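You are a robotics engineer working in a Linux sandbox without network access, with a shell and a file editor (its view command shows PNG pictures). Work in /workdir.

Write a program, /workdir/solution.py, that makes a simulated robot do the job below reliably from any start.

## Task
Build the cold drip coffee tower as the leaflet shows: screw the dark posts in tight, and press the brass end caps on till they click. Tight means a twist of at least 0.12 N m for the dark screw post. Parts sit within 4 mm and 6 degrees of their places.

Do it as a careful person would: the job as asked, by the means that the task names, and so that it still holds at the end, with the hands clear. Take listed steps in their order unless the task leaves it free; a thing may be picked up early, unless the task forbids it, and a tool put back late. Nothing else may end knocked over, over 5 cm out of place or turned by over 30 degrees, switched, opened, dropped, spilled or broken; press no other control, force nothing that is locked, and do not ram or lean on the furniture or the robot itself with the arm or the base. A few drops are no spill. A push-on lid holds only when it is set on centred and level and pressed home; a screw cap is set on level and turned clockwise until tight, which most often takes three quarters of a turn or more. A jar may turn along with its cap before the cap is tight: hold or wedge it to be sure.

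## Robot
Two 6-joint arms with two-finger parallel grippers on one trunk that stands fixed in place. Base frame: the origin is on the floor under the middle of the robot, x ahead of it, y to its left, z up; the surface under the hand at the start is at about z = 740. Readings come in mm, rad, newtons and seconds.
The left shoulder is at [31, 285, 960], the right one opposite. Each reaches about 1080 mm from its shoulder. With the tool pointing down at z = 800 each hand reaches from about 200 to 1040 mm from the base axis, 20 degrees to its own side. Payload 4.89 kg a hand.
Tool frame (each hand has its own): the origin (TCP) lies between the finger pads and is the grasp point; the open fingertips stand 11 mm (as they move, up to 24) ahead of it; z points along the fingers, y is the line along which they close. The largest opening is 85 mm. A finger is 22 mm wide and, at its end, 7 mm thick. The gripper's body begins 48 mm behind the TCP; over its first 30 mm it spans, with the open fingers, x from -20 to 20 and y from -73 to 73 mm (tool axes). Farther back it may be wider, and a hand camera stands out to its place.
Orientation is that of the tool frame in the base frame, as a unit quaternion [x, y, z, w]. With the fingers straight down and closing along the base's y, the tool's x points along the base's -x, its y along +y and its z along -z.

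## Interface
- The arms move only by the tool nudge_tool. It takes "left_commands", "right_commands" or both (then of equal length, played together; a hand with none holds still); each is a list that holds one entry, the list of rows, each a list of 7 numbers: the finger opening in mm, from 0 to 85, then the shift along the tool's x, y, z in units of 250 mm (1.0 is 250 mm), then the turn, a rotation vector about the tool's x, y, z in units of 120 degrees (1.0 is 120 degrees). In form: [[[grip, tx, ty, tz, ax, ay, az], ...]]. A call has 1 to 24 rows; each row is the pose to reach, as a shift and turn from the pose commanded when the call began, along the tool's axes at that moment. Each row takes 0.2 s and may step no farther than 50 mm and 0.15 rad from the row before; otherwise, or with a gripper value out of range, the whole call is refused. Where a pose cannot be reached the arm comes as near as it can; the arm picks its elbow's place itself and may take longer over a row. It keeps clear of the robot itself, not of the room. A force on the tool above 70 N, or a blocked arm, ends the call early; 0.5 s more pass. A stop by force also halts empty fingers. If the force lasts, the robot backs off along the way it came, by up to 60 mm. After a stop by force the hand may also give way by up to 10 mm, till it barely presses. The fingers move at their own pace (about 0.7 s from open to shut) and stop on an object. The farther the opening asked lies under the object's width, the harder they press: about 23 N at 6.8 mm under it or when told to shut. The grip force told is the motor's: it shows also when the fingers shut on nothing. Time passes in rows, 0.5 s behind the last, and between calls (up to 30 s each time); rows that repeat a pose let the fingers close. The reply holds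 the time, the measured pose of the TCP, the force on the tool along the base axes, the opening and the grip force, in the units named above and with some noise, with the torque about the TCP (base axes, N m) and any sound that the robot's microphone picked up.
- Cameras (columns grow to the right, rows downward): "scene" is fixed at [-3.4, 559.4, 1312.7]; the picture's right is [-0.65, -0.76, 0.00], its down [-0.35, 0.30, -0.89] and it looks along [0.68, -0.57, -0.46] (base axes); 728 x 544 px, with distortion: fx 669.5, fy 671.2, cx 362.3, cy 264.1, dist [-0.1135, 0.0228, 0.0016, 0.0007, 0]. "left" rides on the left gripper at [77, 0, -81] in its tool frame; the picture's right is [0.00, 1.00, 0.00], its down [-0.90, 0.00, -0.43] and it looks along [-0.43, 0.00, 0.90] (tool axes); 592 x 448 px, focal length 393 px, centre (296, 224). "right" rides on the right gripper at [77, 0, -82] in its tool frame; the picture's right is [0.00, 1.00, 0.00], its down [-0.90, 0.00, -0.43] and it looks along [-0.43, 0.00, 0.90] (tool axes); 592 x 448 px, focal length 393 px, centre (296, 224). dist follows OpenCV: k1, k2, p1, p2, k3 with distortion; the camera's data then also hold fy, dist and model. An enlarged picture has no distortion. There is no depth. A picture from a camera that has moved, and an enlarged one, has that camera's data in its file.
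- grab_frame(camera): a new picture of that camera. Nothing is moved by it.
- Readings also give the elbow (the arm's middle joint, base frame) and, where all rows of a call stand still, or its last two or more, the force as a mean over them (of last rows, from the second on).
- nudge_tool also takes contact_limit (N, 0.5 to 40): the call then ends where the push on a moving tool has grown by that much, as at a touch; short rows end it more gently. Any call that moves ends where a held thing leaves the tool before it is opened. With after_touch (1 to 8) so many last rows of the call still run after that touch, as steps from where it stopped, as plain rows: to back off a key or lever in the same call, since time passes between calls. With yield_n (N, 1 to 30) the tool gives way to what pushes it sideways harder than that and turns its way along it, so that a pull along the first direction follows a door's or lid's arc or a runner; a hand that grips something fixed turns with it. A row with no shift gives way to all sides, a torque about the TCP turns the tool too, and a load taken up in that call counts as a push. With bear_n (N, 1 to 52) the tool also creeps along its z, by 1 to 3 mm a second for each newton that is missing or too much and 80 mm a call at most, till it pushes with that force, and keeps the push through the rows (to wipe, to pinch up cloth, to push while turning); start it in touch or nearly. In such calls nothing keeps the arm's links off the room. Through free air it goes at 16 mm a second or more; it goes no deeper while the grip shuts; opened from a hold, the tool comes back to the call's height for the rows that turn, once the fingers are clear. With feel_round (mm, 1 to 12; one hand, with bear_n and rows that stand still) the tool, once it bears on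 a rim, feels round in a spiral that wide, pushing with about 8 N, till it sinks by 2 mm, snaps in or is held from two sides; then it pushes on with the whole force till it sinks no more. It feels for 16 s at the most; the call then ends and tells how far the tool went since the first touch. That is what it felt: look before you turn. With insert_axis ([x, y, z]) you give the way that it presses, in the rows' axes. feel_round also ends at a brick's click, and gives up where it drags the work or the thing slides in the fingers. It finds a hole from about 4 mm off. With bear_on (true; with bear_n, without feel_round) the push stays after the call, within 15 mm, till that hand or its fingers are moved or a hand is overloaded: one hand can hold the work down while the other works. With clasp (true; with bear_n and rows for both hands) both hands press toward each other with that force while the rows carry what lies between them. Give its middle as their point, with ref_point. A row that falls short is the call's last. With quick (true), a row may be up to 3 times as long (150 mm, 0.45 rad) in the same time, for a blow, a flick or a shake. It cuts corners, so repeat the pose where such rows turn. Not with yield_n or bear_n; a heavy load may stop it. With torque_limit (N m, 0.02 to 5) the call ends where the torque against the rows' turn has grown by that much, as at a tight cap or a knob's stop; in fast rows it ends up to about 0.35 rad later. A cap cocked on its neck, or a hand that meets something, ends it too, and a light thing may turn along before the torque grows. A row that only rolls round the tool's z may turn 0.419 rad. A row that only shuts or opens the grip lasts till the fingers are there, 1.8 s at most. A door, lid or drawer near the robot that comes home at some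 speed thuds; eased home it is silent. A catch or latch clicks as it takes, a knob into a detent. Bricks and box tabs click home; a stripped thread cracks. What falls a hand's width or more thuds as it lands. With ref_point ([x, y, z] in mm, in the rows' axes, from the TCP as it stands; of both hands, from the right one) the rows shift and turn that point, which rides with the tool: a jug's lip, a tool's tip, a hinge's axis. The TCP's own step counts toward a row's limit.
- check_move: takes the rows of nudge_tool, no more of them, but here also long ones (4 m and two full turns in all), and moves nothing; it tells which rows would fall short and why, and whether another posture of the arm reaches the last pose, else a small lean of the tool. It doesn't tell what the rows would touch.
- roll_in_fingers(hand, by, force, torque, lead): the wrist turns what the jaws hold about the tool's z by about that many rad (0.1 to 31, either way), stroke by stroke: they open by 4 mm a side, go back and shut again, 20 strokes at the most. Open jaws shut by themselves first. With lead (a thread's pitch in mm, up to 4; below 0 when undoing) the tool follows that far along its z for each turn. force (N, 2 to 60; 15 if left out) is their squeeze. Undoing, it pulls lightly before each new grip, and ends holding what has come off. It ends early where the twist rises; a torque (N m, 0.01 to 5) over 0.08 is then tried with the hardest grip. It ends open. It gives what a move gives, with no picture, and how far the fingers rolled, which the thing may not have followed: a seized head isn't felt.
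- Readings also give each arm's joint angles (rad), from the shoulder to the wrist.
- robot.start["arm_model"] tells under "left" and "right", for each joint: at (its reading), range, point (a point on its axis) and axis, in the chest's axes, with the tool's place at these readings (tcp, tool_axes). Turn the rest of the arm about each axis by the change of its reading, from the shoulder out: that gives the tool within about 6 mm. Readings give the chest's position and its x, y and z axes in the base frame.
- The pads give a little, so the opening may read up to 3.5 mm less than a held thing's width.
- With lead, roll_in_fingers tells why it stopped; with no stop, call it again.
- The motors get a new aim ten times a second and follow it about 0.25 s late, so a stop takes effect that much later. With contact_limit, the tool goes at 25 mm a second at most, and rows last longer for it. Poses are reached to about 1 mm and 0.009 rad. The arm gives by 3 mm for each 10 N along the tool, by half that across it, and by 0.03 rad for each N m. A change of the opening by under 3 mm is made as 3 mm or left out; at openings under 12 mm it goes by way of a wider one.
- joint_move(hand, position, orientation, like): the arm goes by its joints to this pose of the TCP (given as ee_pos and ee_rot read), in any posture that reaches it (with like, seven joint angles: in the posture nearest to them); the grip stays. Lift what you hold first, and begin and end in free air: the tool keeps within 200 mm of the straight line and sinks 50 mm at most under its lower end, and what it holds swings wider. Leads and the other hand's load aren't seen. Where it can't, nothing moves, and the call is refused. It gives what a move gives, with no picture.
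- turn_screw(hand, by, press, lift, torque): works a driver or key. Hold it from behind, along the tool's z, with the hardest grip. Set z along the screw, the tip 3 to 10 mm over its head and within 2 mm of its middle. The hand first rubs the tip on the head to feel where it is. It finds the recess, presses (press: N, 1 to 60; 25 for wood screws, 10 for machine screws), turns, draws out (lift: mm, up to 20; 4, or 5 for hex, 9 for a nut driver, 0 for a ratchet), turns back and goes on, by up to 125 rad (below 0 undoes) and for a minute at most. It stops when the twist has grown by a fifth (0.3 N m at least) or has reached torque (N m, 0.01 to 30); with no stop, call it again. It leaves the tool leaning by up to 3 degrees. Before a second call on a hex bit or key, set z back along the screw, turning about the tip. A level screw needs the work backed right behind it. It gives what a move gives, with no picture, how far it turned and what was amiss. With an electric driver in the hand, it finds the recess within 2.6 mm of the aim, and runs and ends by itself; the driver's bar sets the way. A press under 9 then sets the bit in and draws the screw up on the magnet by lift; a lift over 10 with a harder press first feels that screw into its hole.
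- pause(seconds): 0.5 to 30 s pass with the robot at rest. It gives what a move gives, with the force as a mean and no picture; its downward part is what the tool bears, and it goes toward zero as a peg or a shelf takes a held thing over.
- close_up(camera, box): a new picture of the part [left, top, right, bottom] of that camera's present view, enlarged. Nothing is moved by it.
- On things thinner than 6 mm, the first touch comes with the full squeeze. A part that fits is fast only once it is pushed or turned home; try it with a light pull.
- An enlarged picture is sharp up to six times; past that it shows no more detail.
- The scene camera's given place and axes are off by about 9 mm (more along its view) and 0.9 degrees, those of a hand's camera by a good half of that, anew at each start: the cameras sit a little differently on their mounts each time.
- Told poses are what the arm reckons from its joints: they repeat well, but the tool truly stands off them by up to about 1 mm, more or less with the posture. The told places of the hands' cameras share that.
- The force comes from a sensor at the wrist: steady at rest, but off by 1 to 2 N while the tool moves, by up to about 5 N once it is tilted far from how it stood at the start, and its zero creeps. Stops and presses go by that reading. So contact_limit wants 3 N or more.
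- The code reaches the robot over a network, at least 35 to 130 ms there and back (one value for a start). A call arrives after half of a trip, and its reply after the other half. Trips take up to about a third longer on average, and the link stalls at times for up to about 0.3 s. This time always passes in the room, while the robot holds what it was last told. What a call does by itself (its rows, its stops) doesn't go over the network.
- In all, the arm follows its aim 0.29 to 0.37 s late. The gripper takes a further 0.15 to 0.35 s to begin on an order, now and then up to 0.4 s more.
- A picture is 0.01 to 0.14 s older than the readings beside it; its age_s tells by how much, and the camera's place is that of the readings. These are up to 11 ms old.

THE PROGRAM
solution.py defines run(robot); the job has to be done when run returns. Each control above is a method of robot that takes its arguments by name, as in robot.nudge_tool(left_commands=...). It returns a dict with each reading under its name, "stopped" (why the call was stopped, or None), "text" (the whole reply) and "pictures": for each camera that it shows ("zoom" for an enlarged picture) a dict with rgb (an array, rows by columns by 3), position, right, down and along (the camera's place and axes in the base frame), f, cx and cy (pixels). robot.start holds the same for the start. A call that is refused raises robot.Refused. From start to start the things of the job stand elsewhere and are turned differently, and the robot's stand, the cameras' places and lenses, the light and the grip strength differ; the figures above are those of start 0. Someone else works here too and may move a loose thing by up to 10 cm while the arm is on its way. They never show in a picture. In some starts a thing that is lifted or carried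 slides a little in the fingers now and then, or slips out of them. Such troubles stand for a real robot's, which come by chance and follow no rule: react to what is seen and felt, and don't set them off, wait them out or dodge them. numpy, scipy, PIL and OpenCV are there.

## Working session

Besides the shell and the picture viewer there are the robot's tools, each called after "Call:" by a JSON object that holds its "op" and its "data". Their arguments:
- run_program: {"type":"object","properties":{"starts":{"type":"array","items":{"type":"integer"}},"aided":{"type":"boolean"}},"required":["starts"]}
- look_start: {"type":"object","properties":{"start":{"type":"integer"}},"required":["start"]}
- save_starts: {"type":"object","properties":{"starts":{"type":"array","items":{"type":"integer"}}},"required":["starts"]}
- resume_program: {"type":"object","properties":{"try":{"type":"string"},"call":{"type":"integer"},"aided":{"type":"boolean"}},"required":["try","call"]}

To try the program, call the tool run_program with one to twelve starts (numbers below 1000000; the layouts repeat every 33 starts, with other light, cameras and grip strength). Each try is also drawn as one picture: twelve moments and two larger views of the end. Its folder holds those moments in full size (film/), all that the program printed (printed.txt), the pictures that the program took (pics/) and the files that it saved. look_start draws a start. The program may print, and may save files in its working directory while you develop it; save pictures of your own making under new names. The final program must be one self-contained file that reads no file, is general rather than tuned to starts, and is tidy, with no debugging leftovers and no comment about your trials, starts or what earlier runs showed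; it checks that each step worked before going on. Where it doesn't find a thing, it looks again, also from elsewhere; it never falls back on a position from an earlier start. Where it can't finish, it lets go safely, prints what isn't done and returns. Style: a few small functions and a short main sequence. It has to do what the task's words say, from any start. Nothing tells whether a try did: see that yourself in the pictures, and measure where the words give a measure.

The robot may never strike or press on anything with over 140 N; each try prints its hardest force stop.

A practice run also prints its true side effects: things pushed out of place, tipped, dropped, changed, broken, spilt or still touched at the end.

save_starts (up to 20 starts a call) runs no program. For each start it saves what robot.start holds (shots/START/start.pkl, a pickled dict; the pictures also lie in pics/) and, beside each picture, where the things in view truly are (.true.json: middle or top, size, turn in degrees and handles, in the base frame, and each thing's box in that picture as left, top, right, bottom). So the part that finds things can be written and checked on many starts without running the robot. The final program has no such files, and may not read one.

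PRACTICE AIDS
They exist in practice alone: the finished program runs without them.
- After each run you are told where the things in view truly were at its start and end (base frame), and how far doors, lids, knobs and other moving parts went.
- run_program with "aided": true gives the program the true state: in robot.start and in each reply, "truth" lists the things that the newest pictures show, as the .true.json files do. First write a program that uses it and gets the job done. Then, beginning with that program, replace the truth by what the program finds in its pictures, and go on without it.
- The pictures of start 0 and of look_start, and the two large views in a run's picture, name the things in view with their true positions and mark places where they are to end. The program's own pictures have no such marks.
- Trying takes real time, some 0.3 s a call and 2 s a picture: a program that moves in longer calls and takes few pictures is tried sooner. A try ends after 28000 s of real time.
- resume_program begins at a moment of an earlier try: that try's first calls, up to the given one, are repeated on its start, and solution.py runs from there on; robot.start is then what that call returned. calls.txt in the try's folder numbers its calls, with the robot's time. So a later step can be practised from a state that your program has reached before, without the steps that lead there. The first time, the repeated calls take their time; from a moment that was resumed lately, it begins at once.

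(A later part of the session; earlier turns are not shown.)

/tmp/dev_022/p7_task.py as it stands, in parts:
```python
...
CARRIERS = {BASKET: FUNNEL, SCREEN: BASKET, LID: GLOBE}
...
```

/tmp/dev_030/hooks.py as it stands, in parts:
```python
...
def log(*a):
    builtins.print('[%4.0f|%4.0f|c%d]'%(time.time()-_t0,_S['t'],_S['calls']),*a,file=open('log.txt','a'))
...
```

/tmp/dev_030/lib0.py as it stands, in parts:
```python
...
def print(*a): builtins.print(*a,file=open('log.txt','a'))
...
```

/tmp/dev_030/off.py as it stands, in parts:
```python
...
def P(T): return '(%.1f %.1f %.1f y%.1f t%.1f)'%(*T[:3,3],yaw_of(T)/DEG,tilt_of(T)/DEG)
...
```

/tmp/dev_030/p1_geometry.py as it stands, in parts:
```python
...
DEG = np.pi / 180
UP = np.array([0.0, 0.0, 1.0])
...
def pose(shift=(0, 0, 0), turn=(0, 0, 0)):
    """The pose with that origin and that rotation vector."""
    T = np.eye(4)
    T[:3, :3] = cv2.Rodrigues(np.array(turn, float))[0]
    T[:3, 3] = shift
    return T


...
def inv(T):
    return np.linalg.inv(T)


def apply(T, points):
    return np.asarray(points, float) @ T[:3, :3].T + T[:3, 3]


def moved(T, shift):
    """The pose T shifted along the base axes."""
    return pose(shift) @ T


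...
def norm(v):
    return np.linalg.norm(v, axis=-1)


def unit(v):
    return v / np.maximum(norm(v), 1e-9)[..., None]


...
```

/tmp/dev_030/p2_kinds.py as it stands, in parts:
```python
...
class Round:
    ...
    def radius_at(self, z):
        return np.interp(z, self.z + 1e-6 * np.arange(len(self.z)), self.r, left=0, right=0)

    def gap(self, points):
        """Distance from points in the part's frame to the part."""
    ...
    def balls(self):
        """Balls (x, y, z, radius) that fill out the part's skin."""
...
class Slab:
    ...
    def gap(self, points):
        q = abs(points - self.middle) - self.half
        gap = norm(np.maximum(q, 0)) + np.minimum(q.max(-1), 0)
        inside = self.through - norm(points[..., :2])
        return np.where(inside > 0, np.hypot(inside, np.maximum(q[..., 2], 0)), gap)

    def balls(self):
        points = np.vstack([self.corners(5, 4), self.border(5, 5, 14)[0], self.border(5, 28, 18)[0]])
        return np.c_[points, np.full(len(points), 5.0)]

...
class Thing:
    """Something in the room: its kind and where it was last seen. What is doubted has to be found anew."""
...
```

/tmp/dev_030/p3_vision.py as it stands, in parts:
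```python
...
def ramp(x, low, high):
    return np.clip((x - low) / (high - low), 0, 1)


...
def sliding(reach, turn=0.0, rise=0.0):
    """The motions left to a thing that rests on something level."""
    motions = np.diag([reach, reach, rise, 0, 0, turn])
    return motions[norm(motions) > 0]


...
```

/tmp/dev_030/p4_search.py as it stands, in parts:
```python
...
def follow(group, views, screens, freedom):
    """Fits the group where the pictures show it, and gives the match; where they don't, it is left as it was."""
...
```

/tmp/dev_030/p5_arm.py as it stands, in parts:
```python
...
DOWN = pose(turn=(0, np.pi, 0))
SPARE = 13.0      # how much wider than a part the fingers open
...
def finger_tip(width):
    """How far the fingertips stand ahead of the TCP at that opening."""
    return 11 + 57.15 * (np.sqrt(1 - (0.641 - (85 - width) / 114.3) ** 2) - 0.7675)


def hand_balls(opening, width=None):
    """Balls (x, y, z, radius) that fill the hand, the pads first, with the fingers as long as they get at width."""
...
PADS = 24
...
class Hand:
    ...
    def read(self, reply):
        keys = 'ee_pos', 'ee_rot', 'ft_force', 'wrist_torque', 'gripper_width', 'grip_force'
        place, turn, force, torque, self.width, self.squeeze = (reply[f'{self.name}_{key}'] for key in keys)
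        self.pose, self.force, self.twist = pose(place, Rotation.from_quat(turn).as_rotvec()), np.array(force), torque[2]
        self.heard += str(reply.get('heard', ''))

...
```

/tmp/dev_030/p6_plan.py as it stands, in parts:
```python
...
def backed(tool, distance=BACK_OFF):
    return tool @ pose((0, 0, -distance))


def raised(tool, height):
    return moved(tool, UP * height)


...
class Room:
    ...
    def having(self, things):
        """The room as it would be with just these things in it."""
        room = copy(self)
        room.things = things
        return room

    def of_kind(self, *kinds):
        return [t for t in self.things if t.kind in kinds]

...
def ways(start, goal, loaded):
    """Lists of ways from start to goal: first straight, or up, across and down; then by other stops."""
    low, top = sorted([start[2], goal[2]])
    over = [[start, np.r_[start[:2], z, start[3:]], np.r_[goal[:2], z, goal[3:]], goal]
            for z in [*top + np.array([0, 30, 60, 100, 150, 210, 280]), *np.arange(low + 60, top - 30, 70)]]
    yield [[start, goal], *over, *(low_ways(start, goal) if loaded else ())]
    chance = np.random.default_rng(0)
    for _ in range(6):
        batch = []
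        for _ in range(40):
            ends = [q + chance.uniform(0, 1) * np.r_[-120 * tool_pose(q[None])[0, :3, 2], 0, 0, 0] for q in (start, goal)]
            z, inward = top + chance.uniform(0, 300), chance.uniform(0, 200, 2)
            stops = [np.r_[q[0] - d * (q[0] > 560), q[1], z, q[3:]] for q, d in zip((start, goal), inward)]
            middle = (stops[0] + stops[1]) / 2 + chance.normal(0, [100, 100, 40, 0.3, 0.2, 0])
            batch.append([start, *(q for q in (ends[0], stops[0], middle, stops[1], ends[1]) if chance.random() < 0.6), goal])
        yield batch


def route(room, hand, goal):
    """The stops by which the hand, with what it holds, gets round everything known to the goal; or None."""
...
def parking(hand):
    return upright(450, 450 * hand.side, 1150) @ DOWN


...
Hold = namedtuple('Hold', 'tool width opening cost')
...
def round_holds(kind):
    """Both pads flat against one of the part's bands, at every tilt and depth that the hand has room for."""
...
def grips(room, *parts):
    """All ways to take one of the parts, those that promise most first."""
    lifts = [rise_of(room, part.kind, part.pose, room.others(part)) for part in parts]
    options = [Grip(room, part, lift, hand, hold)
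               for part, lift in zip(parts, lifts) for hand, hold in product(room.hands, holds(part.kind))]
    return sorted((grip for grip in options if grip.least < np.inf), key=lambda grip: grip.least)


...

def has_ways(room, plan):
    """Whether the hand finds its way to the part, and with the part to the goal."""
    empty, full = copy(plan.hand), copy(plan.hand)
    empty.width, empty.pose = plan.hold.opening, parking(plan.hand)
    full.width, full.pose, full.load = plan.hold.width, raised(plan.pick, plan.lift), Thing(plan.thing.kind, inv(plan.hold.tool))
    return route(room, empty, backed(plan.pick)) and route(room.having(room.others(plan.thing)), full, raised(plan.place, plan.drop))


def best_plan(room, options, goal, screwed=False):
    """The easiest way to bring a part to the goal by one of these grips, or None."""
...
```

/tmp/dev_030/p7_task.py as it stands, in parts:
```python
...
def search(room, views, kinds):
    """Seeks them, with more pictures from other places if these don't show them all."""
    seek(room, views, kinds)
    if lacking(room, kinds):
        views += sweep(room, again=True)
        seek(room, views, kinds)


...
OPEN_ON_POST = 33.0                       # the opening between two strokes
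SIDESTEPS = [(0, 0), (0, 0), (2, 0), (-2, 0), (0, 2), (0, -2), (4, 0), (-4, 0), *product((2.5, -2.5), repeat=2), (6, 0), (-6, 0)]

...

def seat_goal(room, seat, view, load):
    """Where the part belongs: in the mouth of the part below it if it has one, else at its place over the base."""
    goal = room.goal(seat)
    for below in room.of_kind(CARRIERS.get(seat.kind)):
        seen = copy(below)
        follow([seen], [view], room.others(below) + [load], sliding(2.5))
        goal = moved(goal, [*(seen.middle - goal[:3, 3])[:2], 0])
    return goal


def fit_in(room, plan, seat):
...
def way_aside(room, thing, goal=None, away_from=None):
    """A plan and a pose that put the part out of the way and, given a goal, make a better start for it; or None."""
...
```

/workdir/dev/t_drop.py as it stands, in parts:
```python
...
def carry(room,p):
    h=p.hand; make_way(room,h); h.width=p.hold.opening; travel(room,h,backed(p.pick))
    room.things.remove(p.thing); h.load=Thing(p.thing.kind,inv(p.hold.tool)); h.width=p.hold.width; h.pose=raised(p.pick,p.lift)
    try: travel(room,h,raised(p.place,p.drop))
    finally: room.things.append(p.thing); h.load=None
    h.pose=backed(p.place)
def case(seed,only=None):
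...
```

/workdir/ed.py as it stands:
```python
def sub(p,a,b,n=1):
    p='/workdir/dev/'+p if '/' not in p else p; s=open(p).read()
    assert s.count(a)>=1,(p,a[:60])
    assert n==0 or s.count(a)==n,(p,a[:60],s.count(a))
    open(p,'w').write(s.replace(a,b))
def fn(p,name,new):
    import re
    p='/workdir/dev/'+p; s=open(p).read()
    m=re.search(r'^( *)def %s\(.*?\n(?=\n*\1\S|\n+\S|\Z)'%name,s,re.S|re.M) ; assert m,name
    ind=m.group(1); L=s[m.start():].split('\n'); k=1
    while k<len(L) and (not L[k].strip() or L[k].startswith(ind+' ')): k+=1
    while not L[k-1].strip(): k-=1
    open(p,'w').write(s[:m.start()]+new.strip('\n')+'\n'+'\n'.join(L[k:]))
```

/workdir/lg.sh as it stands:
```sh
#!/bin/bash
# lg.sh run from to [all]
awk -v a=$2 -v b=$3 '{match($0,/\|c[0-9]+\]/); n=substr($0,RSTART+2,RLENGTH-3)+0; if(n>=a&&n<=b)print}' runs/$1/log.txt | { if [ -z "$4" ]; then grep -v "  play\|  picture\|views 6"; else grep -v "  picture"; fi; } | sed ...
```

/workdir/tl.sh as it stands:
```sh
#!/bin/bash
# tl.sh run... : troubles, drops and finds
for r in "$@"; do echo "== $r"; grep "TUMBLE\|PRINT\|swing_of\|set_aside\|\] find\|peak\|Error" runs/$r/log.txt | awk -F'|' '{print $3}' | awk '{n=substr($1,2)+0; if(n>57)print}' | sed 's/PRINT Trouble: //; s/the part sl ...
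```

```bash
cd /workdir; cat > /tmp/e.py <<'EOF'
from ed import *
fn('p6_planning.py' if False else [f for f in __import__('os').listdir('/workdir/dev') if f.startswith('p6')][0],'round_holds','''def round_holds(kind):
    """Both pads flat against one of the part's bands, at every tilt and depth that the hand has room for."""
    across, back = np.array(list(product(np.arange(-10, 11), np.arange(1.5, 36)))).T
    for (low, high), tilt, depth in product(kind.bands, range(-180, 180, 15), (2, 4.5, 7, 13, 20)):
        for z in np.linspace(low + 1, high - 1, 2 + int((high - low) / 12)):
            turn = pose(UP * z, (0, -tilt * DEG, 0)) @ DOWN
            pad = apply(turn, np.c_[across, 0 * back, depth - back])
            half = np.sqrt(np.maximum(kind.radius_at(pad[:, 2]) ** 2 - pad[:, 0] ** 2, 0))
            width, touch = 2 * half.max(), half > half.max() - 0.3
            touched, within_pad = pad[touch, 2], np.minimum(back, 11 - abs(across))[touch].max()
            if touched.min() < low or touched.max() > high or width < 2 * kind.radius_at(z) - 0.3 or within_pad < 4:
                continue
            tool, shut, wide = backed(turn, finger_tip(width) - depth), hand_balls(width)[PADS:], hand_balls(width + SPARE)
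            tests = [(tool, shut)] + [(backed(tool, d), wide) for d in (0, 15, 30)]
            if all((kind.gap(apply(T, balls[:, :3])) > balls[:, 3] + 0.5).all() for T, balls in tests):
                overlap = high - pad[abs(pad[:, 0]) < 4, 2].min()
                cost = 1.5 * ramp(np.ptp(touched), 28, 4) + 2 * ramp(overlap, 26, 4) + ramp(depth, 8, 2)
                cost += 3 * ramp(within_pad, 7.5, 4) + 2 * (low != kind.bands[0][0])
                yield Hold(tool, width, width + SPARE, cost)
                if depth == 7:
                    yield Hold(tool, width, width + SPARE / 2, cost + 4)
''')
EOF
PYTHONPATH=. python /tmp/e.py; ls dev/p*; (timeout 570 python dev/t_drop.py 0 24 14 15 16 17 > /tmp/d_cap1.txt &  timeout 570 python dev/t_drop.py 100 124 8 19 > /tmp/d_scr1.txt; wait); cat /tmp/d_cap1.txt /tmp/d_scr1.txt
```

```text
dev/p1_geometry.py
dev/p2_kinds.py
dev/p3_vision.py
dev/p4_search.py
dev/p5_arm.py
dev/p6_plan.py
dev/p7_task.py
dev/plot.py
0 L15 cap 86 (708 164 y149) gap 7  ok8(h2.9) 4s
1 L4 cap 86 (718 252 y-170) gap 19  ok8(h2.9) 6s
2 L15 cap 180 (653 205 y-28) gap 20  >86(h2.2) ok8(h2.9) 8s
3 L15 cap 86 (738 69 y-24) gap 1  FAIL grips 0 15s
4 L15 cap 146 (636 314 y16) gap 30  >86(h2.5) FAIL way 16s
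5 L10 cap 180 (652 295 y-42) gap 102  >86(h2.2) ok8(h3.5) 5s
6 L4 cap 180 (486 -187 y-163) gap 15  >86(h2.2) ok8(h2.9) 15s
7 L20 cap 86 (592 237 y134) gap 26  ok8(h2.9) 4s
8 L15 cap 146 (540 418 y-39) gap 131  >86(h2.5) ok8(h2.9) 11s
9 L2 cap 146 (575 57 y150) gap 37  >86(h2.2) ok8(h2.9) 6s
10 L15 cap 180 (542 112 y-131) gap 35  >86(h2.2) ok8(h2.9) 7s
11 L0 cap 86 (671 -26 y-6) gap 23  >86(h5.6) ok8(h2.9) 12s
12 L10 cap 146 (707 119 y129) gap 27  >86(h2.5) ok8(h2.9) 5s
13 L20 cap 86 (647 374 y161) gap 119  ok8(h2.9) 3s
14 L1 cap 146 (560 171 y26) gap 66  >86(h2.2) ok7(h2.9) 10s
15 L20 cap 146 (513 211 y-127) gap 109  >86(h2.5) ok8(h2.9) 4s
16 L4 cap 86 (694 127 y-172) gap 20  >86(h1.6) ok8(h2.9) 16s
17 L15 cap 86 (550 156 y-174) gap 4  ok8(h2.9) 5s
18 L20 cap 180 (755 191 y23) gap 28  >86(h2.2) ok8(h2.9) 6s
19 L10 cap 146 (793 139 y79) gap 18  >86(h2.5) ok8(h2.9) 5s
20 L20 cap 86 (818 165 y-154) gap 43  >86(h2.5) ok8(h2.9) 11s
21 L2 cap 86 (557 251 y173) gap 22  ok10(h2.9) 5s
22 L15 cap 146 (736 349 y20) gap 2  >86(h2.5) FAIL way 10s
23 L0 cap 86 (639 2 y127) gap 8  ok11(h6.2) 5s
100 L15 lid 180 (705 -373 y-112) gap 36  >137(h3.4) >30(h4.7) ok3(h2.5) 10s
101 L2 lid 137 (672 -363 y-99) gap 13  >30(h4.8) ok3(h2.4) 8s
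102 L4 screen 180 (607 -498 y-93) gap 17  >125(h5.8) >30(h5.4) ok4(h3.2) 14s
103 L4 screen 180 (512 -297 y-22) gap 1  >125(h6.7) >30(h7.6) ok4(h3.2) 11s
104 L10 lid 180 (710 -387 y91) gap 13  >137(h3.9) >30(h5.1) ok3(h2.4) 11s
105 L1 lid 137 (632 -527 y-43) gap 57  >30(h4.8) ok3(h2.4) 14s
106 L4 lid 180 (511 -428 y77) gap 74  >137(h3.9) >30(h5.4) ok3(h2.1) 22s
107 L0 lid 180 (840 -238 y77) gap 22  >137(h3.4) >30(h5.4) ok3(h2.5) 11s
108 L0 lid 137 (694 -264 y43) gap 27  >60(h6.8) ok4(h2.4) 11s
109 L4 lid 137 (547 -507 y-110) gap 154  >30(h4.8) ok3(h2.1) 18s
110 L10 lid 180 (675 -407 y73) gap 17  >137(h3.5) >30(h5.1) ok3(h2.4) 13s
111 L4 screen 180 (582 -384 y-109) gap 39  >125(h4.2) >60(h5.3) ok6(h2.6) 13s
112 L1 screen 125 (645 -305 y-1) gap 5  FAIL grips 0 15s
113 L2 screen 125 (660 18 y-80) gap 39  >60(h5.2) ok5(h3.2) 10s
114 L1 lid 180 (692 -358 y-141) gap 32  >137(h3.5) >30(h4.7) ok3(h2.1) 19s
115 L10 lid 137 (713 -282 y-138) gap 23  >30(h5.0) ok3(h2.4) 6s
116 L1 screen 180 (583 -285 y1) gap 23  >125(h3.7) >60(h4.9) ok5(h2.9) 37s
117 L0 lid 180 (628 -552 y-9) gap 93  >137(h3.5) >30(h5.4) ok3(h2.5) 9s
118 L2 lid 180 (592 -581 y-167) gap 208  >137(h3.9) >30(h5.1) ok3(h2.4) 9s
119 L2 lid 137 (566 -371 y-171) gap 2  >60(h4.8) ok4(h2.4) 26s
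120 L2 lid 137 (598 -434 y142) gap 74  >30(h5.4) ok3(h2.4) 7s
121 L1 lid 137 (682 -365 y106) gap 37  >60(h4.7) ok3(h2.4) 21s
122 L20 lid 180 (797 -454 y153) gap 112  >137(h3.9) >30(h4.7) ok3(h2.5) 23s
123 L0 lid 137 (682 -512 y140) gap 24  >30(h5.4) ok3(h2.4) 6s
```

```bash
cd /workdir; grep -n "within_pad" dev/p6_plan.py; cat > dev/t_b.py <<'EOF'
__name__='x'
exec(open('/workdir/dev/t_drop.py').read())
import traceback
for seed in (4,22):
    l,k,room,seat,t,goal,tilt=case(seed,[14,15,16,17])
    w=way_aside(room,t,goal); carry(room,w[0]); t.pose=w[1]; print('aside',P(w[1]),w[0].hand.name,P(w[0].place))
    p=best_plan(room,grips(room,t),goal); print(p.hand.name,P(p.pick),P(p.place))
    try: carry(room,p)
    except Trouble: traceback.print_exc(limit=4)
EOF
python dev/t_b.py 2>&1 | tail -30
```

```text
208:            touched, within_pad = pad[touch, 2], np.minimum(back, 11 - abs(across))[touch].max()
209:            if touched.min() < low or touched.max() > high or width < 2 * kind.radius_at(z) - 0.3 or within_pad < 4:
216:                cost += 3 * ramp(within_pad, 7.5, 4) + 2 * (low != kind.bands[0][0])
Traceback (most recent call last):
  File "/workdir/dev/t_b.py", line 8, in <module>
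    try: carry(room,p)
         ~~~~~^^^^^^^^
  File "<string>", line 12, in carry
  File "/workdir/dev/p6_plan.py", line 168, in make_way
    park(room, other)
    ~~~~^^^^^^^^^^^^^
  File "/workdir/dev/p6_plan.py", line 162, in park
    travel(room, hand, parking(hand))
    ~~~~~~^^^^^^^^^^^^^^^^^^^^^^^^^^^
x.Trouble: the left hand has no free way
Traceback (most recent call last):
  File "/workdir/dev/t_b.py", line 8, in <module>
    try: carry(room,p)
         ~~~~~^^^^^^^^
  File "<string>", line 12, in carry
  File "/workdir/dev/p6_plan.py", line 168, in make_way
    park(room, other)
    ~~~~^^^^^^^^^^^^^
  File "/workdir/dev/p6_plan.py", line 162, in park
    travel(room, hand, parking(hand))
    ~~~~~~^^^^^^^^^^^^^^^^^^^^^^^^^^^
x.Trouble: the left hand has no free way
aside (601.5 -390.0 749.9 y0.0 t86.0) left (591.6 -390.0 766.2 y180.0 t146.0)
right (629.0 -390.0 766.6 y180.0 t154.0) (573.4 -30.6 1049.5 y-148.1 t120.0)
aside (601.5 -390.0 749.9 y0.0 t86.0) left (591.6 -390.0 766.2 y180.0 t146.0)
right (629.0 -390.0 766.6 y180.0 t154.0) (713.7 -63.3 1049.5 y-148.1 t120.0)
```

```bash
cd /workdir; ./tl.sh 030_start242 030_start213 | cut -c1-2500; ./lg.sh 030_start217 405 420 all | cut -c1-190
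```

```text
== 030_start242
c308] the post is no longer between the fingers.|c357] find dark post (974 64 752 y-1 t0) 0.70|c365] find dark post (974 64 752 y-1 t0) 0.66|c751] the plate has shifted in the fingers.|c806] find plate (688 -189 754 y81 t0) 0.95|c813] find plate (688 -189 754 y-99 t0) 0.98|c833] the plate has shifted in the fingers.|c887] find plate (688 -191 754 y-98 t0) 0.94|c894] find plate (689 -191 754 y81 t0) 0.98|c927] the fingers did not close on the part.|c973] find cap (702 342 740 y0 t0) 0.90|c979] find cap (701 342 740 y0 t0) 0.90|c1124] swing_of 14 match 0.35 -> 0.57|c1124] the lid has swung round in the fingers.|c1175] find lid (731 -365 740 y0 t0) 0.82|c1182] find lid (731 -365 740 y0 t0) 0.86|c1207] swing_of 8 match 0.37 -> 0.64|c1216] PRINT The tower is built.|c1216] peak MB 329|
== 030_start213
c280] SLIP|c327] find carafe (827 -464 740 y0 t0) 0.89|c334] find carafe (827 -464 740 y0 t0) 0.82|c418] the fingers did not close on the part.|c465] find basket (876 -113 740 y0 t0) 0.75|c472] find basket (876 -113 740 y0 t0) 0.70|c640] SLIP|c686] find cap (790 491 740 y0 t0) 0.61|c693] find cap (799 495 750 y-148 t86) 0.89|c775] SLIP|c820] find cap (669 338 740 y0 t0) 0.64|c827] find cap (679 338 750 y176 t86) 0.90|c893] SLIP|c944] find lid (653 -538 740 y0 t0) 0.78|c951] find lid (654 -538 740 y0 t0) 0.82|c976] PRINT The tower is built.|c976] peak MB 324|
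c406] play r 8 (895.8 -516.9 813.3 y-0 t15) err [ 0.1 0. -0.1] g8 w12.0 sq20 [0.7, 0.4, -0.6] tw 0.0 
c407] play r 8 (895.8 -517.1 883.2 y-0 t15) err [ 0. -0.2 -0.1] g8 w12.0 sq20 [1.3, 0.5, -0.5] tw -0.02 
c408] play r 15 (873.1 -345.9 884.7 y31 t15) err [-0.3 -0.2 1.5] g8 w12.0 sq20 [0.7, -0.2, -0.2] tw 0.03 
c409] play r 15 (850.2 -174.2 883.5 y62 t15) err [-0.9 0. 0.2] g8 w12.0 sq20 [1.0, -0.1, 0.1] tw 0.05 
c410] play r 12 (850.9 -174.4 1012.5 y62 t15) err [-0.2 -0.2 -0.2] g8 w12.0 sq20 [0.7, 1.2, -0.4] tw 0.02 
c411] play r 11 (834.9 -55.7 1012.5 y62 t15) err [-0.6 -0.4 -0.2] g8 w12.0 sq20 [0.2, 0.6, -0.3] tw 0.01 
c412] inspect_load screen slid 0.5 nominal 
c412] follow base 6 0.76 moved [-1. 0.3 0. ] [ 0. 0. -0.2] (836.6 -51.0 740.0 y1.6 t0.0) 
c412] follow basket 1 0.80 moved [ 1.3 -0.8 0. ] (838.6 -53.8 879.0 y1.5 t0.0) 
c413] play r 3 (836.7 -57.6 1013.5 y62 t15) err [0.2 0.1 0.3] g8 w12.0 sq21 [0.7, 0.6, -0.4] tw 0.02 
c414] play r 13 {'contact_limit': 6} (836.9 -57.4 983.1 y62 t15) err [ 0.4 0.3 -0.1] g8 w12.0 sq21 [0.5, 0.5, 0.2] tw 0.02 
c415] play r 15 {'contact_limit': 5} (836.5 -57.6 977.5 y62 t15) err [0. 0.1 9.3] g8 w12.0 sq20 [1.2, 1.0, 1.2] tw 0.04 ose now lies on the row's line, as far along as the too
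c415] lower high -0.7 
c416] play r 1 (836.4 -57.6 977.5 y62 t15) err [-0.1 0. 0. ] g25 w24.9 sq0 [1.1, 0.8, 0.4] tw 0.05 
c417] play r 11 {'contact_limit': 15} (827.8 -73.8 1044.6 y62 t15) err [ 0.3 -0.2 -0.5] g25 w24.9 sq0 [0.5, 1.3, 0.2] tw 0.0 
c418] follow base 6 0.80 moved [ 0. -0.3 0. ] (836.6 -51.3 740.0 y1.6 t0.0) 
c418] follow screen 1 0.77 moved [ 0. -1.2 0. ] (838.6 -54.9 939.0 y1.6 t0.0) 
c418] PRINT Trouble: the screen is not seen in its place.
c419] play r 1 (827.7 -73.7 1044.6 y62 t15) err [-0.1 0.1 0. ] g85 w85.2 sq0 [0.4, 1.3, -0.1] tw 0.0 
c420] play r 17 (497.8 -292.8 1099.2 y-35 t-10) err [-0.3 0. 0.2] g85 w85.2 sq0 [1.2, 0.4, 1.0] tw 0.03 
```

```bash
cd /workdir; cat > /tmp/e.py <<'EOF'
from ed import *
sub('p6_plan.py','''    for _ in range(6):
        batch = []''','''    for lowest in 4 * (top, low):
        batch = []''')
sub('p6_plan.py','''z, inward = top + chance.uniform(0, 300), chance.uniform(0, 200, 2)''','''z, inward = lowest + chance.uniform(0, 300), chance.uniform(0, 200, 2)''')
fn('p6_plan.py','has_ways','''def has_ways(room, plan):
    """Whether the hand finds its way to the part, with the part to the goal, and from there back."""
    home, others = parking(plan.hand), room.having(room.others(plan.thing))
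    coming, laden, leaving = (copy(plan.hand) for _ in range(3))
    coming.width, coming.pose = plan.hold.opening, home
    laden.width, laden.pose, laden.load = plan.hold.width, raised(plan.pick, plan.lift), Thing(plan.thing.kind, inv(plan.hold.tool))
    leaving.width, leaving.pose = 85, backed(plan.place)
    return route(room, coming, backed(plan.pick)) and route(others, laden, raised(plan.place, plan.drop)) and route(others, leaving, home)
''')
EOF
PYTHONPATH=. python /tmp/e.py; python dev/t_b.py 2>&1 | tail; cat > dev/t_off.py <<'EOF'
import re,glob,sys,collections
import numpy as np
D=collections.defaultdict(list)
for f in sorted(glob.glob('/workdir/runs/*/log.txt')):
    run=f.split('/')[-2]
    if int(run[:3])<int(sys.argv[1]): continue
    base=None
    for l in open(f):
        l=re.sub(' +',' ',l).replace('( ','(')
        m=re.search(r'follow base.*\((\S+) (\S+) \S+ y',l)
        if m: base=np.array(m.groups(),float)
        m=re.search(r'install DONE (carafe|funnel|basket|screen|globe|lid) \((\S+) (\S+)',l)
        if m: d=np.array(m.groups()[1:],float)-base; D[m.group(1)].append((round(float(np.hypot(*d)),1),run))
for k,v in D.items(): a=np.array([x[0] for x in v]); print(k,len(v),'median',np.median(a),'p90',np.percentile(a,90).round(1),sorted(v)[-4:])
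EOF
python dev/t_off.py 23; grep -h "TRUE" runs/01[4-9]*/log.txt | tail -3 | cut -c1-600
```

```text
aside (601.5 -390.0 749.9 y0.0 t86.0) left (591.6 -390.0 766.2 y180.0 t146.0)
right (629.0 -390.0 766.6 y180.0 t154.0) (573.4 -30.6 1049.5 y-148.1 t120.0)
aside (601.5 -390.0 749.9 y0.0 t86.0) left (591.6 -390.0 766.2 y180.0 t146.0)
right (629.0 -390.0 766.6 y180.0 t154.0) (713.7 -63.3 1049.5 y-148.1 t120.0)
carafe 38 median 1.45 p90 2.6 [(2.6, '027_start204'), (2.9, '027_start208'), (3.2, '023_start27'), (3.6, '023_start29')]
funnel 38 median 0.7 p90 2.0 [(2.1, '027_start201'), (2.5, '026_start36'), (3.1, '023_start27'), (3.3, '027_start209')]
basket 32 median 1.65 p90 2.6 [(2.6, '026_start12'), (2.6, '027_start201'), (3.0, '026_start30'), (3.7, '027_start203')]
screen 32 median 1.45 p90 2.6 [(2.6, '030_start212'), (2.9, '027_start206'), (2.9, '030_start242'), (3.3, '027_start207')]
globe 29 median 0.8 p90 2.0 [(1.7, '030_start213'), (3.0, '023_start25'), (3.6, '027_start206'), (3.9, '026_start28')]
lid 29 median 1.2 p90 2.0 [(1.9, '027_start201'), (2.2, '030_start219'), (2.3, '030_start220'), (2.4, '030_start213')]
[1071|2066|c727]  follow globe 1 views 1 score 0.71 moved [-0.1 -0.2  0. ] [ 0.  0. -0.] (571.0 -42.2 980.0 y-66.3 t0.0) TRUE[-1.  -0.8  0. ] t0
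[1079|2080|c734]  follow base 11 views 1 score 0.72 moved [ 0.1 -0.   0. ] [0.  0.  0.1] (570.7 -42.8 740.0 y-66.4 t0.0) TRUE[-0.7  0.8  0. ] t0
[1079|2080|c734]  follow lid 1 views 1 score 0.75 moved [0.4 0.6 0. ] [ 0.  0. -0.] (571.3 -41.6 1098.0 y-66.5 t0.0) TRUE[-0.3 -0.4  0.5] t0
```

```bash
cd /workdir; ./lg.sh 030_start217 335 404 all | grep -v "play. *r.*g85" | grep "follow\|install\|inspect\|lower\|best_plan" | cut -c1-200; ./lg.sh 030_start217 474 580 all | grep "follow screen\|follow basket\|install\|inspect\|lower\|best_plan\|PRINT" | cut -c1-200
```

```text
c336] follow plate 1 0.86 moved [-0.1 0.5 0. ] [0. 0. 0.2] (719.6 -270.4 754.0 y-78.1 t0.0) 
c344] inspect_load plate slid 1.0 nominal 
c349] lower high -0.5 
c352] follow base 5 0.77 moved [-0.5 -0.4 0. ] [0. 0. 0.1] (837.0 -51.3 740.0 y1.7 t0.0) 
c352] follow plate 1 0.83 moved [-1. -1. 0.] (836.5 -51.9 865.0 y1.6 t0.0) 
c352] install DONE plate (836.5 -51.9 865.0 y1.6 t0.0) 1.1s
c352] best_plan funnel cost 0.2 right w56 hc0.0 from (666.3 -85.8 740.0 y0.0 t0.0) pick (666.3 -85.8 803.2 y15 t15) lift 35 place (837.0 -51.3 908.2 y17 t15) drop 55 stroke 0.
c357] follow funnel 1 0.94 moved [0.1 0.4 0. ] (666.4 -85.4 740.0 y0.0 t0.0) 
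c366] inspect_load funnel slid 0.0 nominal 
c366] follow base 6 0.68 moved [0.5 0.2 0. ] [0. 0. 0.1] (837.5 -51.2 740.0 y1.8 t0.0) 
c371] lower high 0.5 
c374] follow base 6 0.73 moved [-0.2 -0.2 0. ] [ 0. 0. -0.1] (837.3 -51.3 740.0 y1.8 t0.0) 
c374] follow funnel 1 0.87 moved [ 0.6 -0.9 0. ] (838.1 -52.0 845.0 y1.8 t0.0) 
c374] install DONE funnel (838.1 -52.0 845.0 y1.8 t0.0) 1.2s
c374] best_plan basket cost 2.4 right w48 hc2.0 from (709.6 -438.7 740.0 y0.0 t0.0) pick (707.7 -437.7 817.1 y-30 t15) lift 35 place (835.2 -50.8 956.1 y-13 t15) drop 85 strok
c379] follow basket 1 0.72 moved [-0.1 -0. 0. ] (709.5 -438.8 740.0 y0.0 t0.0) 
c389] inspect_load basket slid 0.0 nominal 
c389] follow base 6 0.73 moved [-0.1 0.1 0. ] [ 0. 0. -0.1] (837.2 -51.3 740.0 y1.7 t0.0) 
c389] follow funnel 1 0.84 moved [ 0.3 -0.1 0. ] (838.3 -52.1 845.0 y1.7 t0.0) 
c394] lower high 0.4 
c397] follow base 6 0.80 moved [ 0.4 -0.1 0. ] [0. 0. 0.1] (837.6 -51.3 740.0 y1.7 t0.0) 
c397] follow basket 1 0.69 moved [ 0. -1.3 0. ] (838.3 -53.3 879.0 y1.7 t0.0) 
c397] install DONE basket (838.3 -53.3 879.0 y1.7 t0.0) 1.5s
c397] best_plan screen cost 4.0 right w12 hc3.2 from (899.8 -517.5 740.0 y0.0 t0.0) pick (895.3 -517.5 778.7 y0 t15) lift 35 place (835.5 -55.3 977.7 y62 t15) drop 35 stroke 0
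c401] follow screen 1 0.81 moved [0.1 0.2 0. ] (899.9 -517.3 740.0 y0.0 t0.0) 
c474] best_plan plate cost 2.1 right w72 hc1.0 from (684.4 141.4 754.0 y-86.7 t0.0) pick (687.6 85.5 760.7 y3 t0) lift 35 place (780.9 -53.5 1017.7 y-88 t0) drop 45 stroke 0.0
c474] best_plan screen cost 4.4 right w12 hc3.2 from (838.4 -54.5 939.0 y1.7 t0.0) pick (834.1 -53.5 977.7 y-13 t15) lift 35 place (835.8 -56.2 977.7 y77 t15) drop 35 stroke 0
c480] follow screen 1 0.78 moved [ 0.2 -0.1 0. ] (838.6 -54.6 939.0 y1.7 t0.0) 
c489] inspect_load screen slid 2.5 nominal 
c489] follow basket 1 0.78 moved [ 1. -1.5 0. ] (838.3 -54.8 879.0 y1.6 t0.0) 
c494] lower high -2.9 
c497] follow screen 1 0.79 moved [-0.3 -1.2 0. ] (838.1 -56.0 939.0 y1.6 t0.0) 
c497] PRINT Trouble: the screen is not seen in its place.
c543] follow screen 1 views 6 score 0.80 moved [0.1 0.5 0. ] (838.1 -55.5 939.0 y1.6 t0.0) 
c552] best_plan plate cost 2.8 right w72 hc1.0 from (684.3 141.5 754.0 y-86.7 t0.0) pick (687.5 85.6 760.7 y3 t0) lift 35 place (780.9 -53.7 1017.7 y-88 t0) drop 45 stroke 0.0
c552] best_plan screen cost 5.3 left w12 hc4.5 from (838.0 -55.3 939.0 y1.6 t0.0) pick (828.2 -50.0 980.3 y-28 t30) lift 35 place (827.0 -46.8 980.3 y-28 t30) drop 35 stroke 0
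c559] follow screen 1 0.67 moved [4.5 0.7 0. ] (842.6 -54.5 939.0 y1.6 t0.0) 
c566] inspect_load screen slid 0.0 nominal 
c566] follow basket 1 0.65 moved [-0.1 -0.7 0. ] (840.7 -52.7 879.0 y1.6 t0.0) 
c571] lower high -0.3 
c574] follow screen 1 0.68 moved [1.2 0.4 0. ] (841.9 -52.3 939.0 y1.7 t0.0) 
c574] install DONE screen (841.9 -52.3 939.0 y1.7 t0.0) 1.0s
c574] best_plan pale post cost 1.5 right w22 hc0.0 from (901.4 119.2 760.0 y-80.9 t0.0) pick (897.1 115.8 872.6 y39 t30) lift 55 place (908.8 -96.1 987.6 y32 t30) drop 65 stro
```

```bash
cd /workdir; cat > /tmp/e.py <<'EOF'
from ed import *
fn('p7_task.py','seat_goal','''def seat_goal(room, seat, view, load):
    """Where the part belongs: at its place over the base, as nearly as the mouth of the part below it allows."""
    goal = room.goal(seat)
    for below in room.of_kind(CARRIERS.get(seat.kind)):
        seen = copy(below)
        follow([seen], [view], room.others(below) + [load], sliding(2.5))
        off_centre = (seen.middle - goal[:3, 3]) * [1, 1, 0]
        goal = moved(goal, unit(off_centre) * max(norm(off_centre) - PLAY, 0))
    return goal
''')
sub('p7_task.py','''SIDESTEPS = ''','''PLAY = 1.3                                # how far off the middle of a mouth a part still goes in freely
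SIDESTEPS = ''')
EOF
PYTHONPATH=. python /tmp/e.py; ./lg.sh 030_start242 255 312 all | cut -c1-175
```

```text
c255] play l 16 {'torque_limit': 0.2} (949.3 63.1 856.9 y-20 t30) err [-2.4 -0.1 0.6] g0 w21.2 sq25 [-0.1, -2.1, -0.3] tw 0.14 the amount asked; the commanded pose is now the 
c256] play l 1 (949.5 63.5 856.9 y-22 t30) err [-0. 0.2 0. ] g0 w21.2 sq24 [0.5, -1.2, 0.1] tw 0.19 
c257] play l 1 (949.6 64.3 857.0 y-25 t30) err [-0.1 0.6 0.1] g0 w21.2 sq25 [0.2, -0.4, -0.3] tw 0.2 
c258] play l 1 (949.9 64.7 857.0 y-27 t30) err [0. 0.2 0. ] g0 w21.2 sq25 [0.7, 2.5, -0.3] tw 0.22 
c259] play l 1 (949.5 63.3 856.9 y-27 t30) err [-0.4 -1.4 -0.1] g33 w33.1 sq0 [0.1, -1.7, -0.2] tw 0.12 
c259] twist_taken 0.10 
c260] play l 17 (948.9 54.9 856.6 y32 t30) err [-0.2 0. 0.2] g33 w33.5 sq0 [0.4, -1.3, 1.0] tw -0.02 
c261] play l 16 {'torque_limit': 0.2} (948.2 61.9 857.6 y-3 t30) err [-3.5 -1.3 1.5] g0 w21.2 sq24 [0.6, -2.9, 0.5] tw 0.06 the amount asked; the commanded pose is now the mea
c262] play l 1 (948.3 62.3 857.6 y-4 t30) err [-0.1 0.2 0. ] g0 w21.2 sq25 [0.2, -1.4, 0.2] tw 0.15 
c263] play l 1 (948.2 63.1 857.6 y-7 t30) err [-0.3 0.6 0. ] g0 w21.2 sq24 [0.2, 0.2, -0.1] tw 0.18 
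c264] play l 1 (948.4 63.6 857.7 y-9 t30) err [-0. 0.3 0.1] g0 w21.2 sq25 [0.0, 0.8, 0.1] tw 0.18 
c265] play l 1 (948.6 64.1 857.6 y-11 t30) err [-0. 0.3 -0.1] g0 w21.2 sq25 [-2.6, 2.2, 0.1] tw 0.21 
c266] play l 1 (948.5 64.3 857.6 y-12 t30) err [-0.1 0.2 0. ] g33 w33.1 sq0 [-0.1, -1.4, -0.1] tw 0.12 
c266] twist_taken 0.09 
c267] play l 17 (949.1 53.6 856.6 y32 t30) err [ 0. -1.3 0.3] g33 w33.1 sq0 [-0.2, -0.1, 0.6] tw 0.01 
c268] play l 16 {'torque_limit': 0.2} (948.7 62.8 856.4 y-10 t30) err [-3. -0.4 0.5] g0 w22.0 sq25 [0.0, -1.9, 0.2] tw 0.11 the amount asked; the commanded pose is now the mea
c269] play l 1 (948.8 63.3 856.4 y-12 t30) err [-0.1 0.3 0. ] g0 w22.0 sq25 [-0.4, -0.9, -0.2] tw 0.2 
c270] play l 1 (949.0 64.1 856.4 y-14 t30) err [-0. 0.6 0. ] g0 w22.0 sq25 [-2.5, 1.7, 0.3] tw 0.19 
c271] play l 1 (949.2 64.7 856.5 y-16 t30) err [-0. 0.4 0.1] g0 w22.0 sq25 [-2.7, 1.6, 0.1] tw 0.21 
c272] play l 1 (949.5 65.4 856.3 y-19 t30) err [ 0. 0.5 -0.2] g0 w22.0 sq25 [-1.5, 4.8, 0.4] tw 0.26 
c273] play l 1 (949.5 65.5 856.3 y-19 t30) err [0. 0.1 0. ] g33 w32.8 sq0 [-0.2, -1.8, 0.1] tw 0.14 
c273] twist_taken 0.12 
c274] play l 17 (949.3 53.1 856.2 y32 t30) err [ 0.2 -1.8 0.1] g33 w32.8 sq0 [0.0, 0.0, 0.5] tw -0.01 
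c275] play l 16 {'torque_limit': 0.2} (948.5 60.9 856.5 y-5 t30) err [-3.2 -2.3 0.8] g0 w21.2 sq25 [1.9, -4.7, -0.3] tw 0.01 the amount asked; the commanded pose is now the me
c276] play l 1 (948.5 61.4 856.4 y-7 t30) err [-0.1 0.3 -0.1] g0 w21.2 sq24 [2.2, -3.1, 0.0] tw 0.13 
c277] play l 1 (948.4 61.9 856.6 y-9 t30) err [-0.2 0.3 0.2] g0 w21.2 sq25 [0.5, -0.6, -0.3] tw 0.19 
c278] play l 1 (948.7 62.6 856.5 y-12 t30) err [ 0.1 0.5 -0.1] g0 w21.2 sq25 [-0.3, -0.1, 0.0] tw 0.2 
c279] play l 1 (947.7 62.0 856.5 y-12 t30) err [-1. -0.6 0. ] g33 w33.1 sq0 [-0.6, -1.4, -0.2] tw 0.11 
c279] twist_taken 0.09 
c280] play l 17 (949.4 54.8 856.2 y32 t30) err [ 0.3 -0.1 0.3] g33 w33.1 sq0 [-0.1, -0.3, 0.4] tw 0.01 
c281] play l 16 {'torque_limit': 0.2} (948.3 61.7 856.7 y-3 t30) err [-3.4 -1.5 1.1] g0 w22.0 sq25 [0.4, -2.4, 0.0] tw 0.11 the amount asked; the commanded pose is now the mea
c282] play l 1 (948.4 62.2 856.7 y-5 t30) err [-0. 0.3 0. ] g0 w22.0 sq24 [-0.3, -0.4, 0.2] tw 0.16 
c283] play l 1 (948.5 63.1 856.8 y-7 t30) err [-0.1 0.7 0.1] g0 w22.0 sq24 [0.4, 0.5, -0.3] tw 0.21 
c284] play l 1 (948.7 63.8 856.8 y-9 t30) err [-0. 0.5 0. ] g0 w22.0 sq24 [-1.7, 2.7, 0.2] tw 0.27 
c285] play l 1 (948.7 63.8 856.8 y-9 t30) err g33 w32.8 sq0 [-0.2, -2.0, -0.1] tw 0.16 
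c285] twist_taken 0.11 
c286] play l 17 (949.1 53.3 855.4 y32 t30) err [ 0. -1.6 -0.4] g33 w32.4 sq0 [-0.4, 0.0, 0.3] tw -0.02 
c287] play l 16 {'torque_limit': 0.2} (947.6 60.2 855.7 y3 t30) err [-4.1 -3. 0.3] g0 w21.2 sq25 [-0.3, -1.6, 0.0] tw 0.08 the amount asked; the commanded pose is now the meas
c288] play l 1 (947.5 60.6 855.5 y1 t30) err [-0.2 0.2 -0.2] g0 w21.2 sq25 [-0.1, -0.1, 0.7] tw 0.14 
c289] play l 1 (947.7 61.5 855.9 y-1 t30) err [0.1 0.7 0.4] g0 w21.2 sq25 [-2.9, 1.8, 0.6] tw 0.2 
c290] play l 1 (947.6 61.6 855.8 y-1 t30) err [-0.1 0.1 -0.1] g33 w33.1 sq0 [-0.2, -1.5, 0.2] tw 0.12 
c290] twist_taken 0.08 
c291] play l 17 (949.1 53.5 855.4 y32 t30) err [ 0. -1.4 -0.3] g33 w33.1 sq0 [-0.1, 0.2, 0.7] tw -0.02 
c292] play l 16 {'torque_limit': 0.2} (948.3 61.1 856.2 y-1 t30) err [-3.4 -2.1 0.9] g0 w21.2 sq25 [1.8, -4.5, 0.4] tw 0.01 the amount asked; the commanded pose is now the mea
c293] play l 1 (948.4 61.6 856.2 y-3 t30) err [-0. 0.3 0. ] g0 w21.2 sq24 [-0.6, -0.6, 0.1] tw 0.15 
c294] play l 1 (948.4 62.3 856.2 y-6 t30) err [-0.1 0.5 0. ] g0 w21.2 sq24 [-0.3, 0.7, 0.1] tw 0.21 
c295] play l 1 (949.0 61.5 856.3 y-6 t30) err [ 0.6 -0.8 0.1] g33 w33.1 sq0 [-0.2, -1.1, -0.1] tw 0.09 
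c295] twist_taken 0.12 
c296] play l 17 (948.5 54.5 854.4 y32 t30) err [-0.6 -0.4 -1.2] g33 w33.1 sq0 [-0.4, 0.3, 0.6] tw -0.03 
c297] play l 16 {'torque_limit': 0.2} (948.1 60.5 855.8 y2 t30) err [-3.6 -2.7 0.6] g0 w20.8 sq25 [0.8, -3.7, 0.0] tw 0.01 the amount asked; the commanded pose is now the meas
c298] play l 1 (948.0 61.0 855.8 y-0 t30) err [-0.2 0.3 0. ] g0 w20.8 sq25 [0.1, -0.4, 0.2] tw 0.13 
c299] play l 1 (947.9 62.0 855.9 y-2 t30) err [-0.2 0.8 0.1] g0 w20.8 sq24 [-0.5, 0.6, 0.0] tw 0.18 
c300] play l 1 (948.0 60.8 855.7 y-2 t30) err [ 0.1 -1.2 -0.2] g33 w32.8 sq0 [0.0, -1.2, 0.2] tw 0.09 
c300] twist_taken 0.09 
c301] play l 17 (949.2 54.8 855.3 y32 t30) err [ 0.1 -0.1 -0.1] g33 w32.8 sq1 [0.1, -0.9, 0.4] tw 0.0 
c302] play l 16 {'torque_limit': 0.2} (947.3 60.1 856.1 y5 t30) err [-4.4 -3.1 1. ] g0 w19.6 sq24 [1.7, -2.9, -0.1] tw 0.01 the amount asked; the commanded pose is now the mea
c303] play l 1 (947.5 60.8 856.2 y3 t30) err [0.1 0.5 0.1] g0 w19.6 sq25 [-0.6, -0.6, 0.1] tw 0.16 
c304] play l 1 (947.2 61.8 856.3 y1 t30) err [-0.4 0.8 0.1] g0 w19.6 sq25 [-0.6, 0.8, 0.8] tw 0.19 
c305] play l 1 (947.2 62.6 856.3 y-1 t30) err [-0.2 0.5 0. ] g0 w19.6 sq25 [-3.0, 2.7, 0.4] tw 0.26 
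c306] play l 1 (947.2 62.8 856.3 y-1 t30) err [0. 0.2 0. ] g33 w33.5 sq0 [-0.3, -1.8, 0.5] tw 0.14 
c306] twist_taken 0.12 
c307] play l 17 (949.0 53.1 854.9 y32 t30) err [-0.1 -1.8 -0.4] g33 w33.5 sq0 [-0.1, 0.1, 0.3] tw 0.0 
c308] play l 16 {'torque_limit': 0.2} (945.5 55.9 857.0 y-9 t30) err [-6.2 -7.3 2. ] g0 w0.0 sq20 [-1.8, -3.3, -0.1] tw 0.1 ng left the tool; the commanded pose is now the mea
c308] PRINT Trouble: the post is no longer between the fingers.
c309] play l 1 (945.3 55.7 856.7 y-9 t30) err [-0.2 -0.2 -0.3] g13 w13.7 sq0 [-3.6, -3.4, -0.8] tw 0.1 
c310] play l 11 {'contact_limit': 15} (911.9 61.7 917.7 y-9 t30) err [1.2 1.1 0.4] g13 w12.7 sq0 [0.0, -1.1, -0.1] tw 0.09 
c311] play l 1 (912.0 61.8 917.8 y-9 t30) err [0.1 0.1 0.1] g85 w85.2 sq0 [0.0, -1.2, -0.4] tw 0.09 
c312] play l 16 (499.0 367.3 1098.4 y-35 t-10) err [ 0.2 0.9 -0.9] g85 w85.2 sq0 [0.4, 0.4, 0.5] tw 0.0 
```

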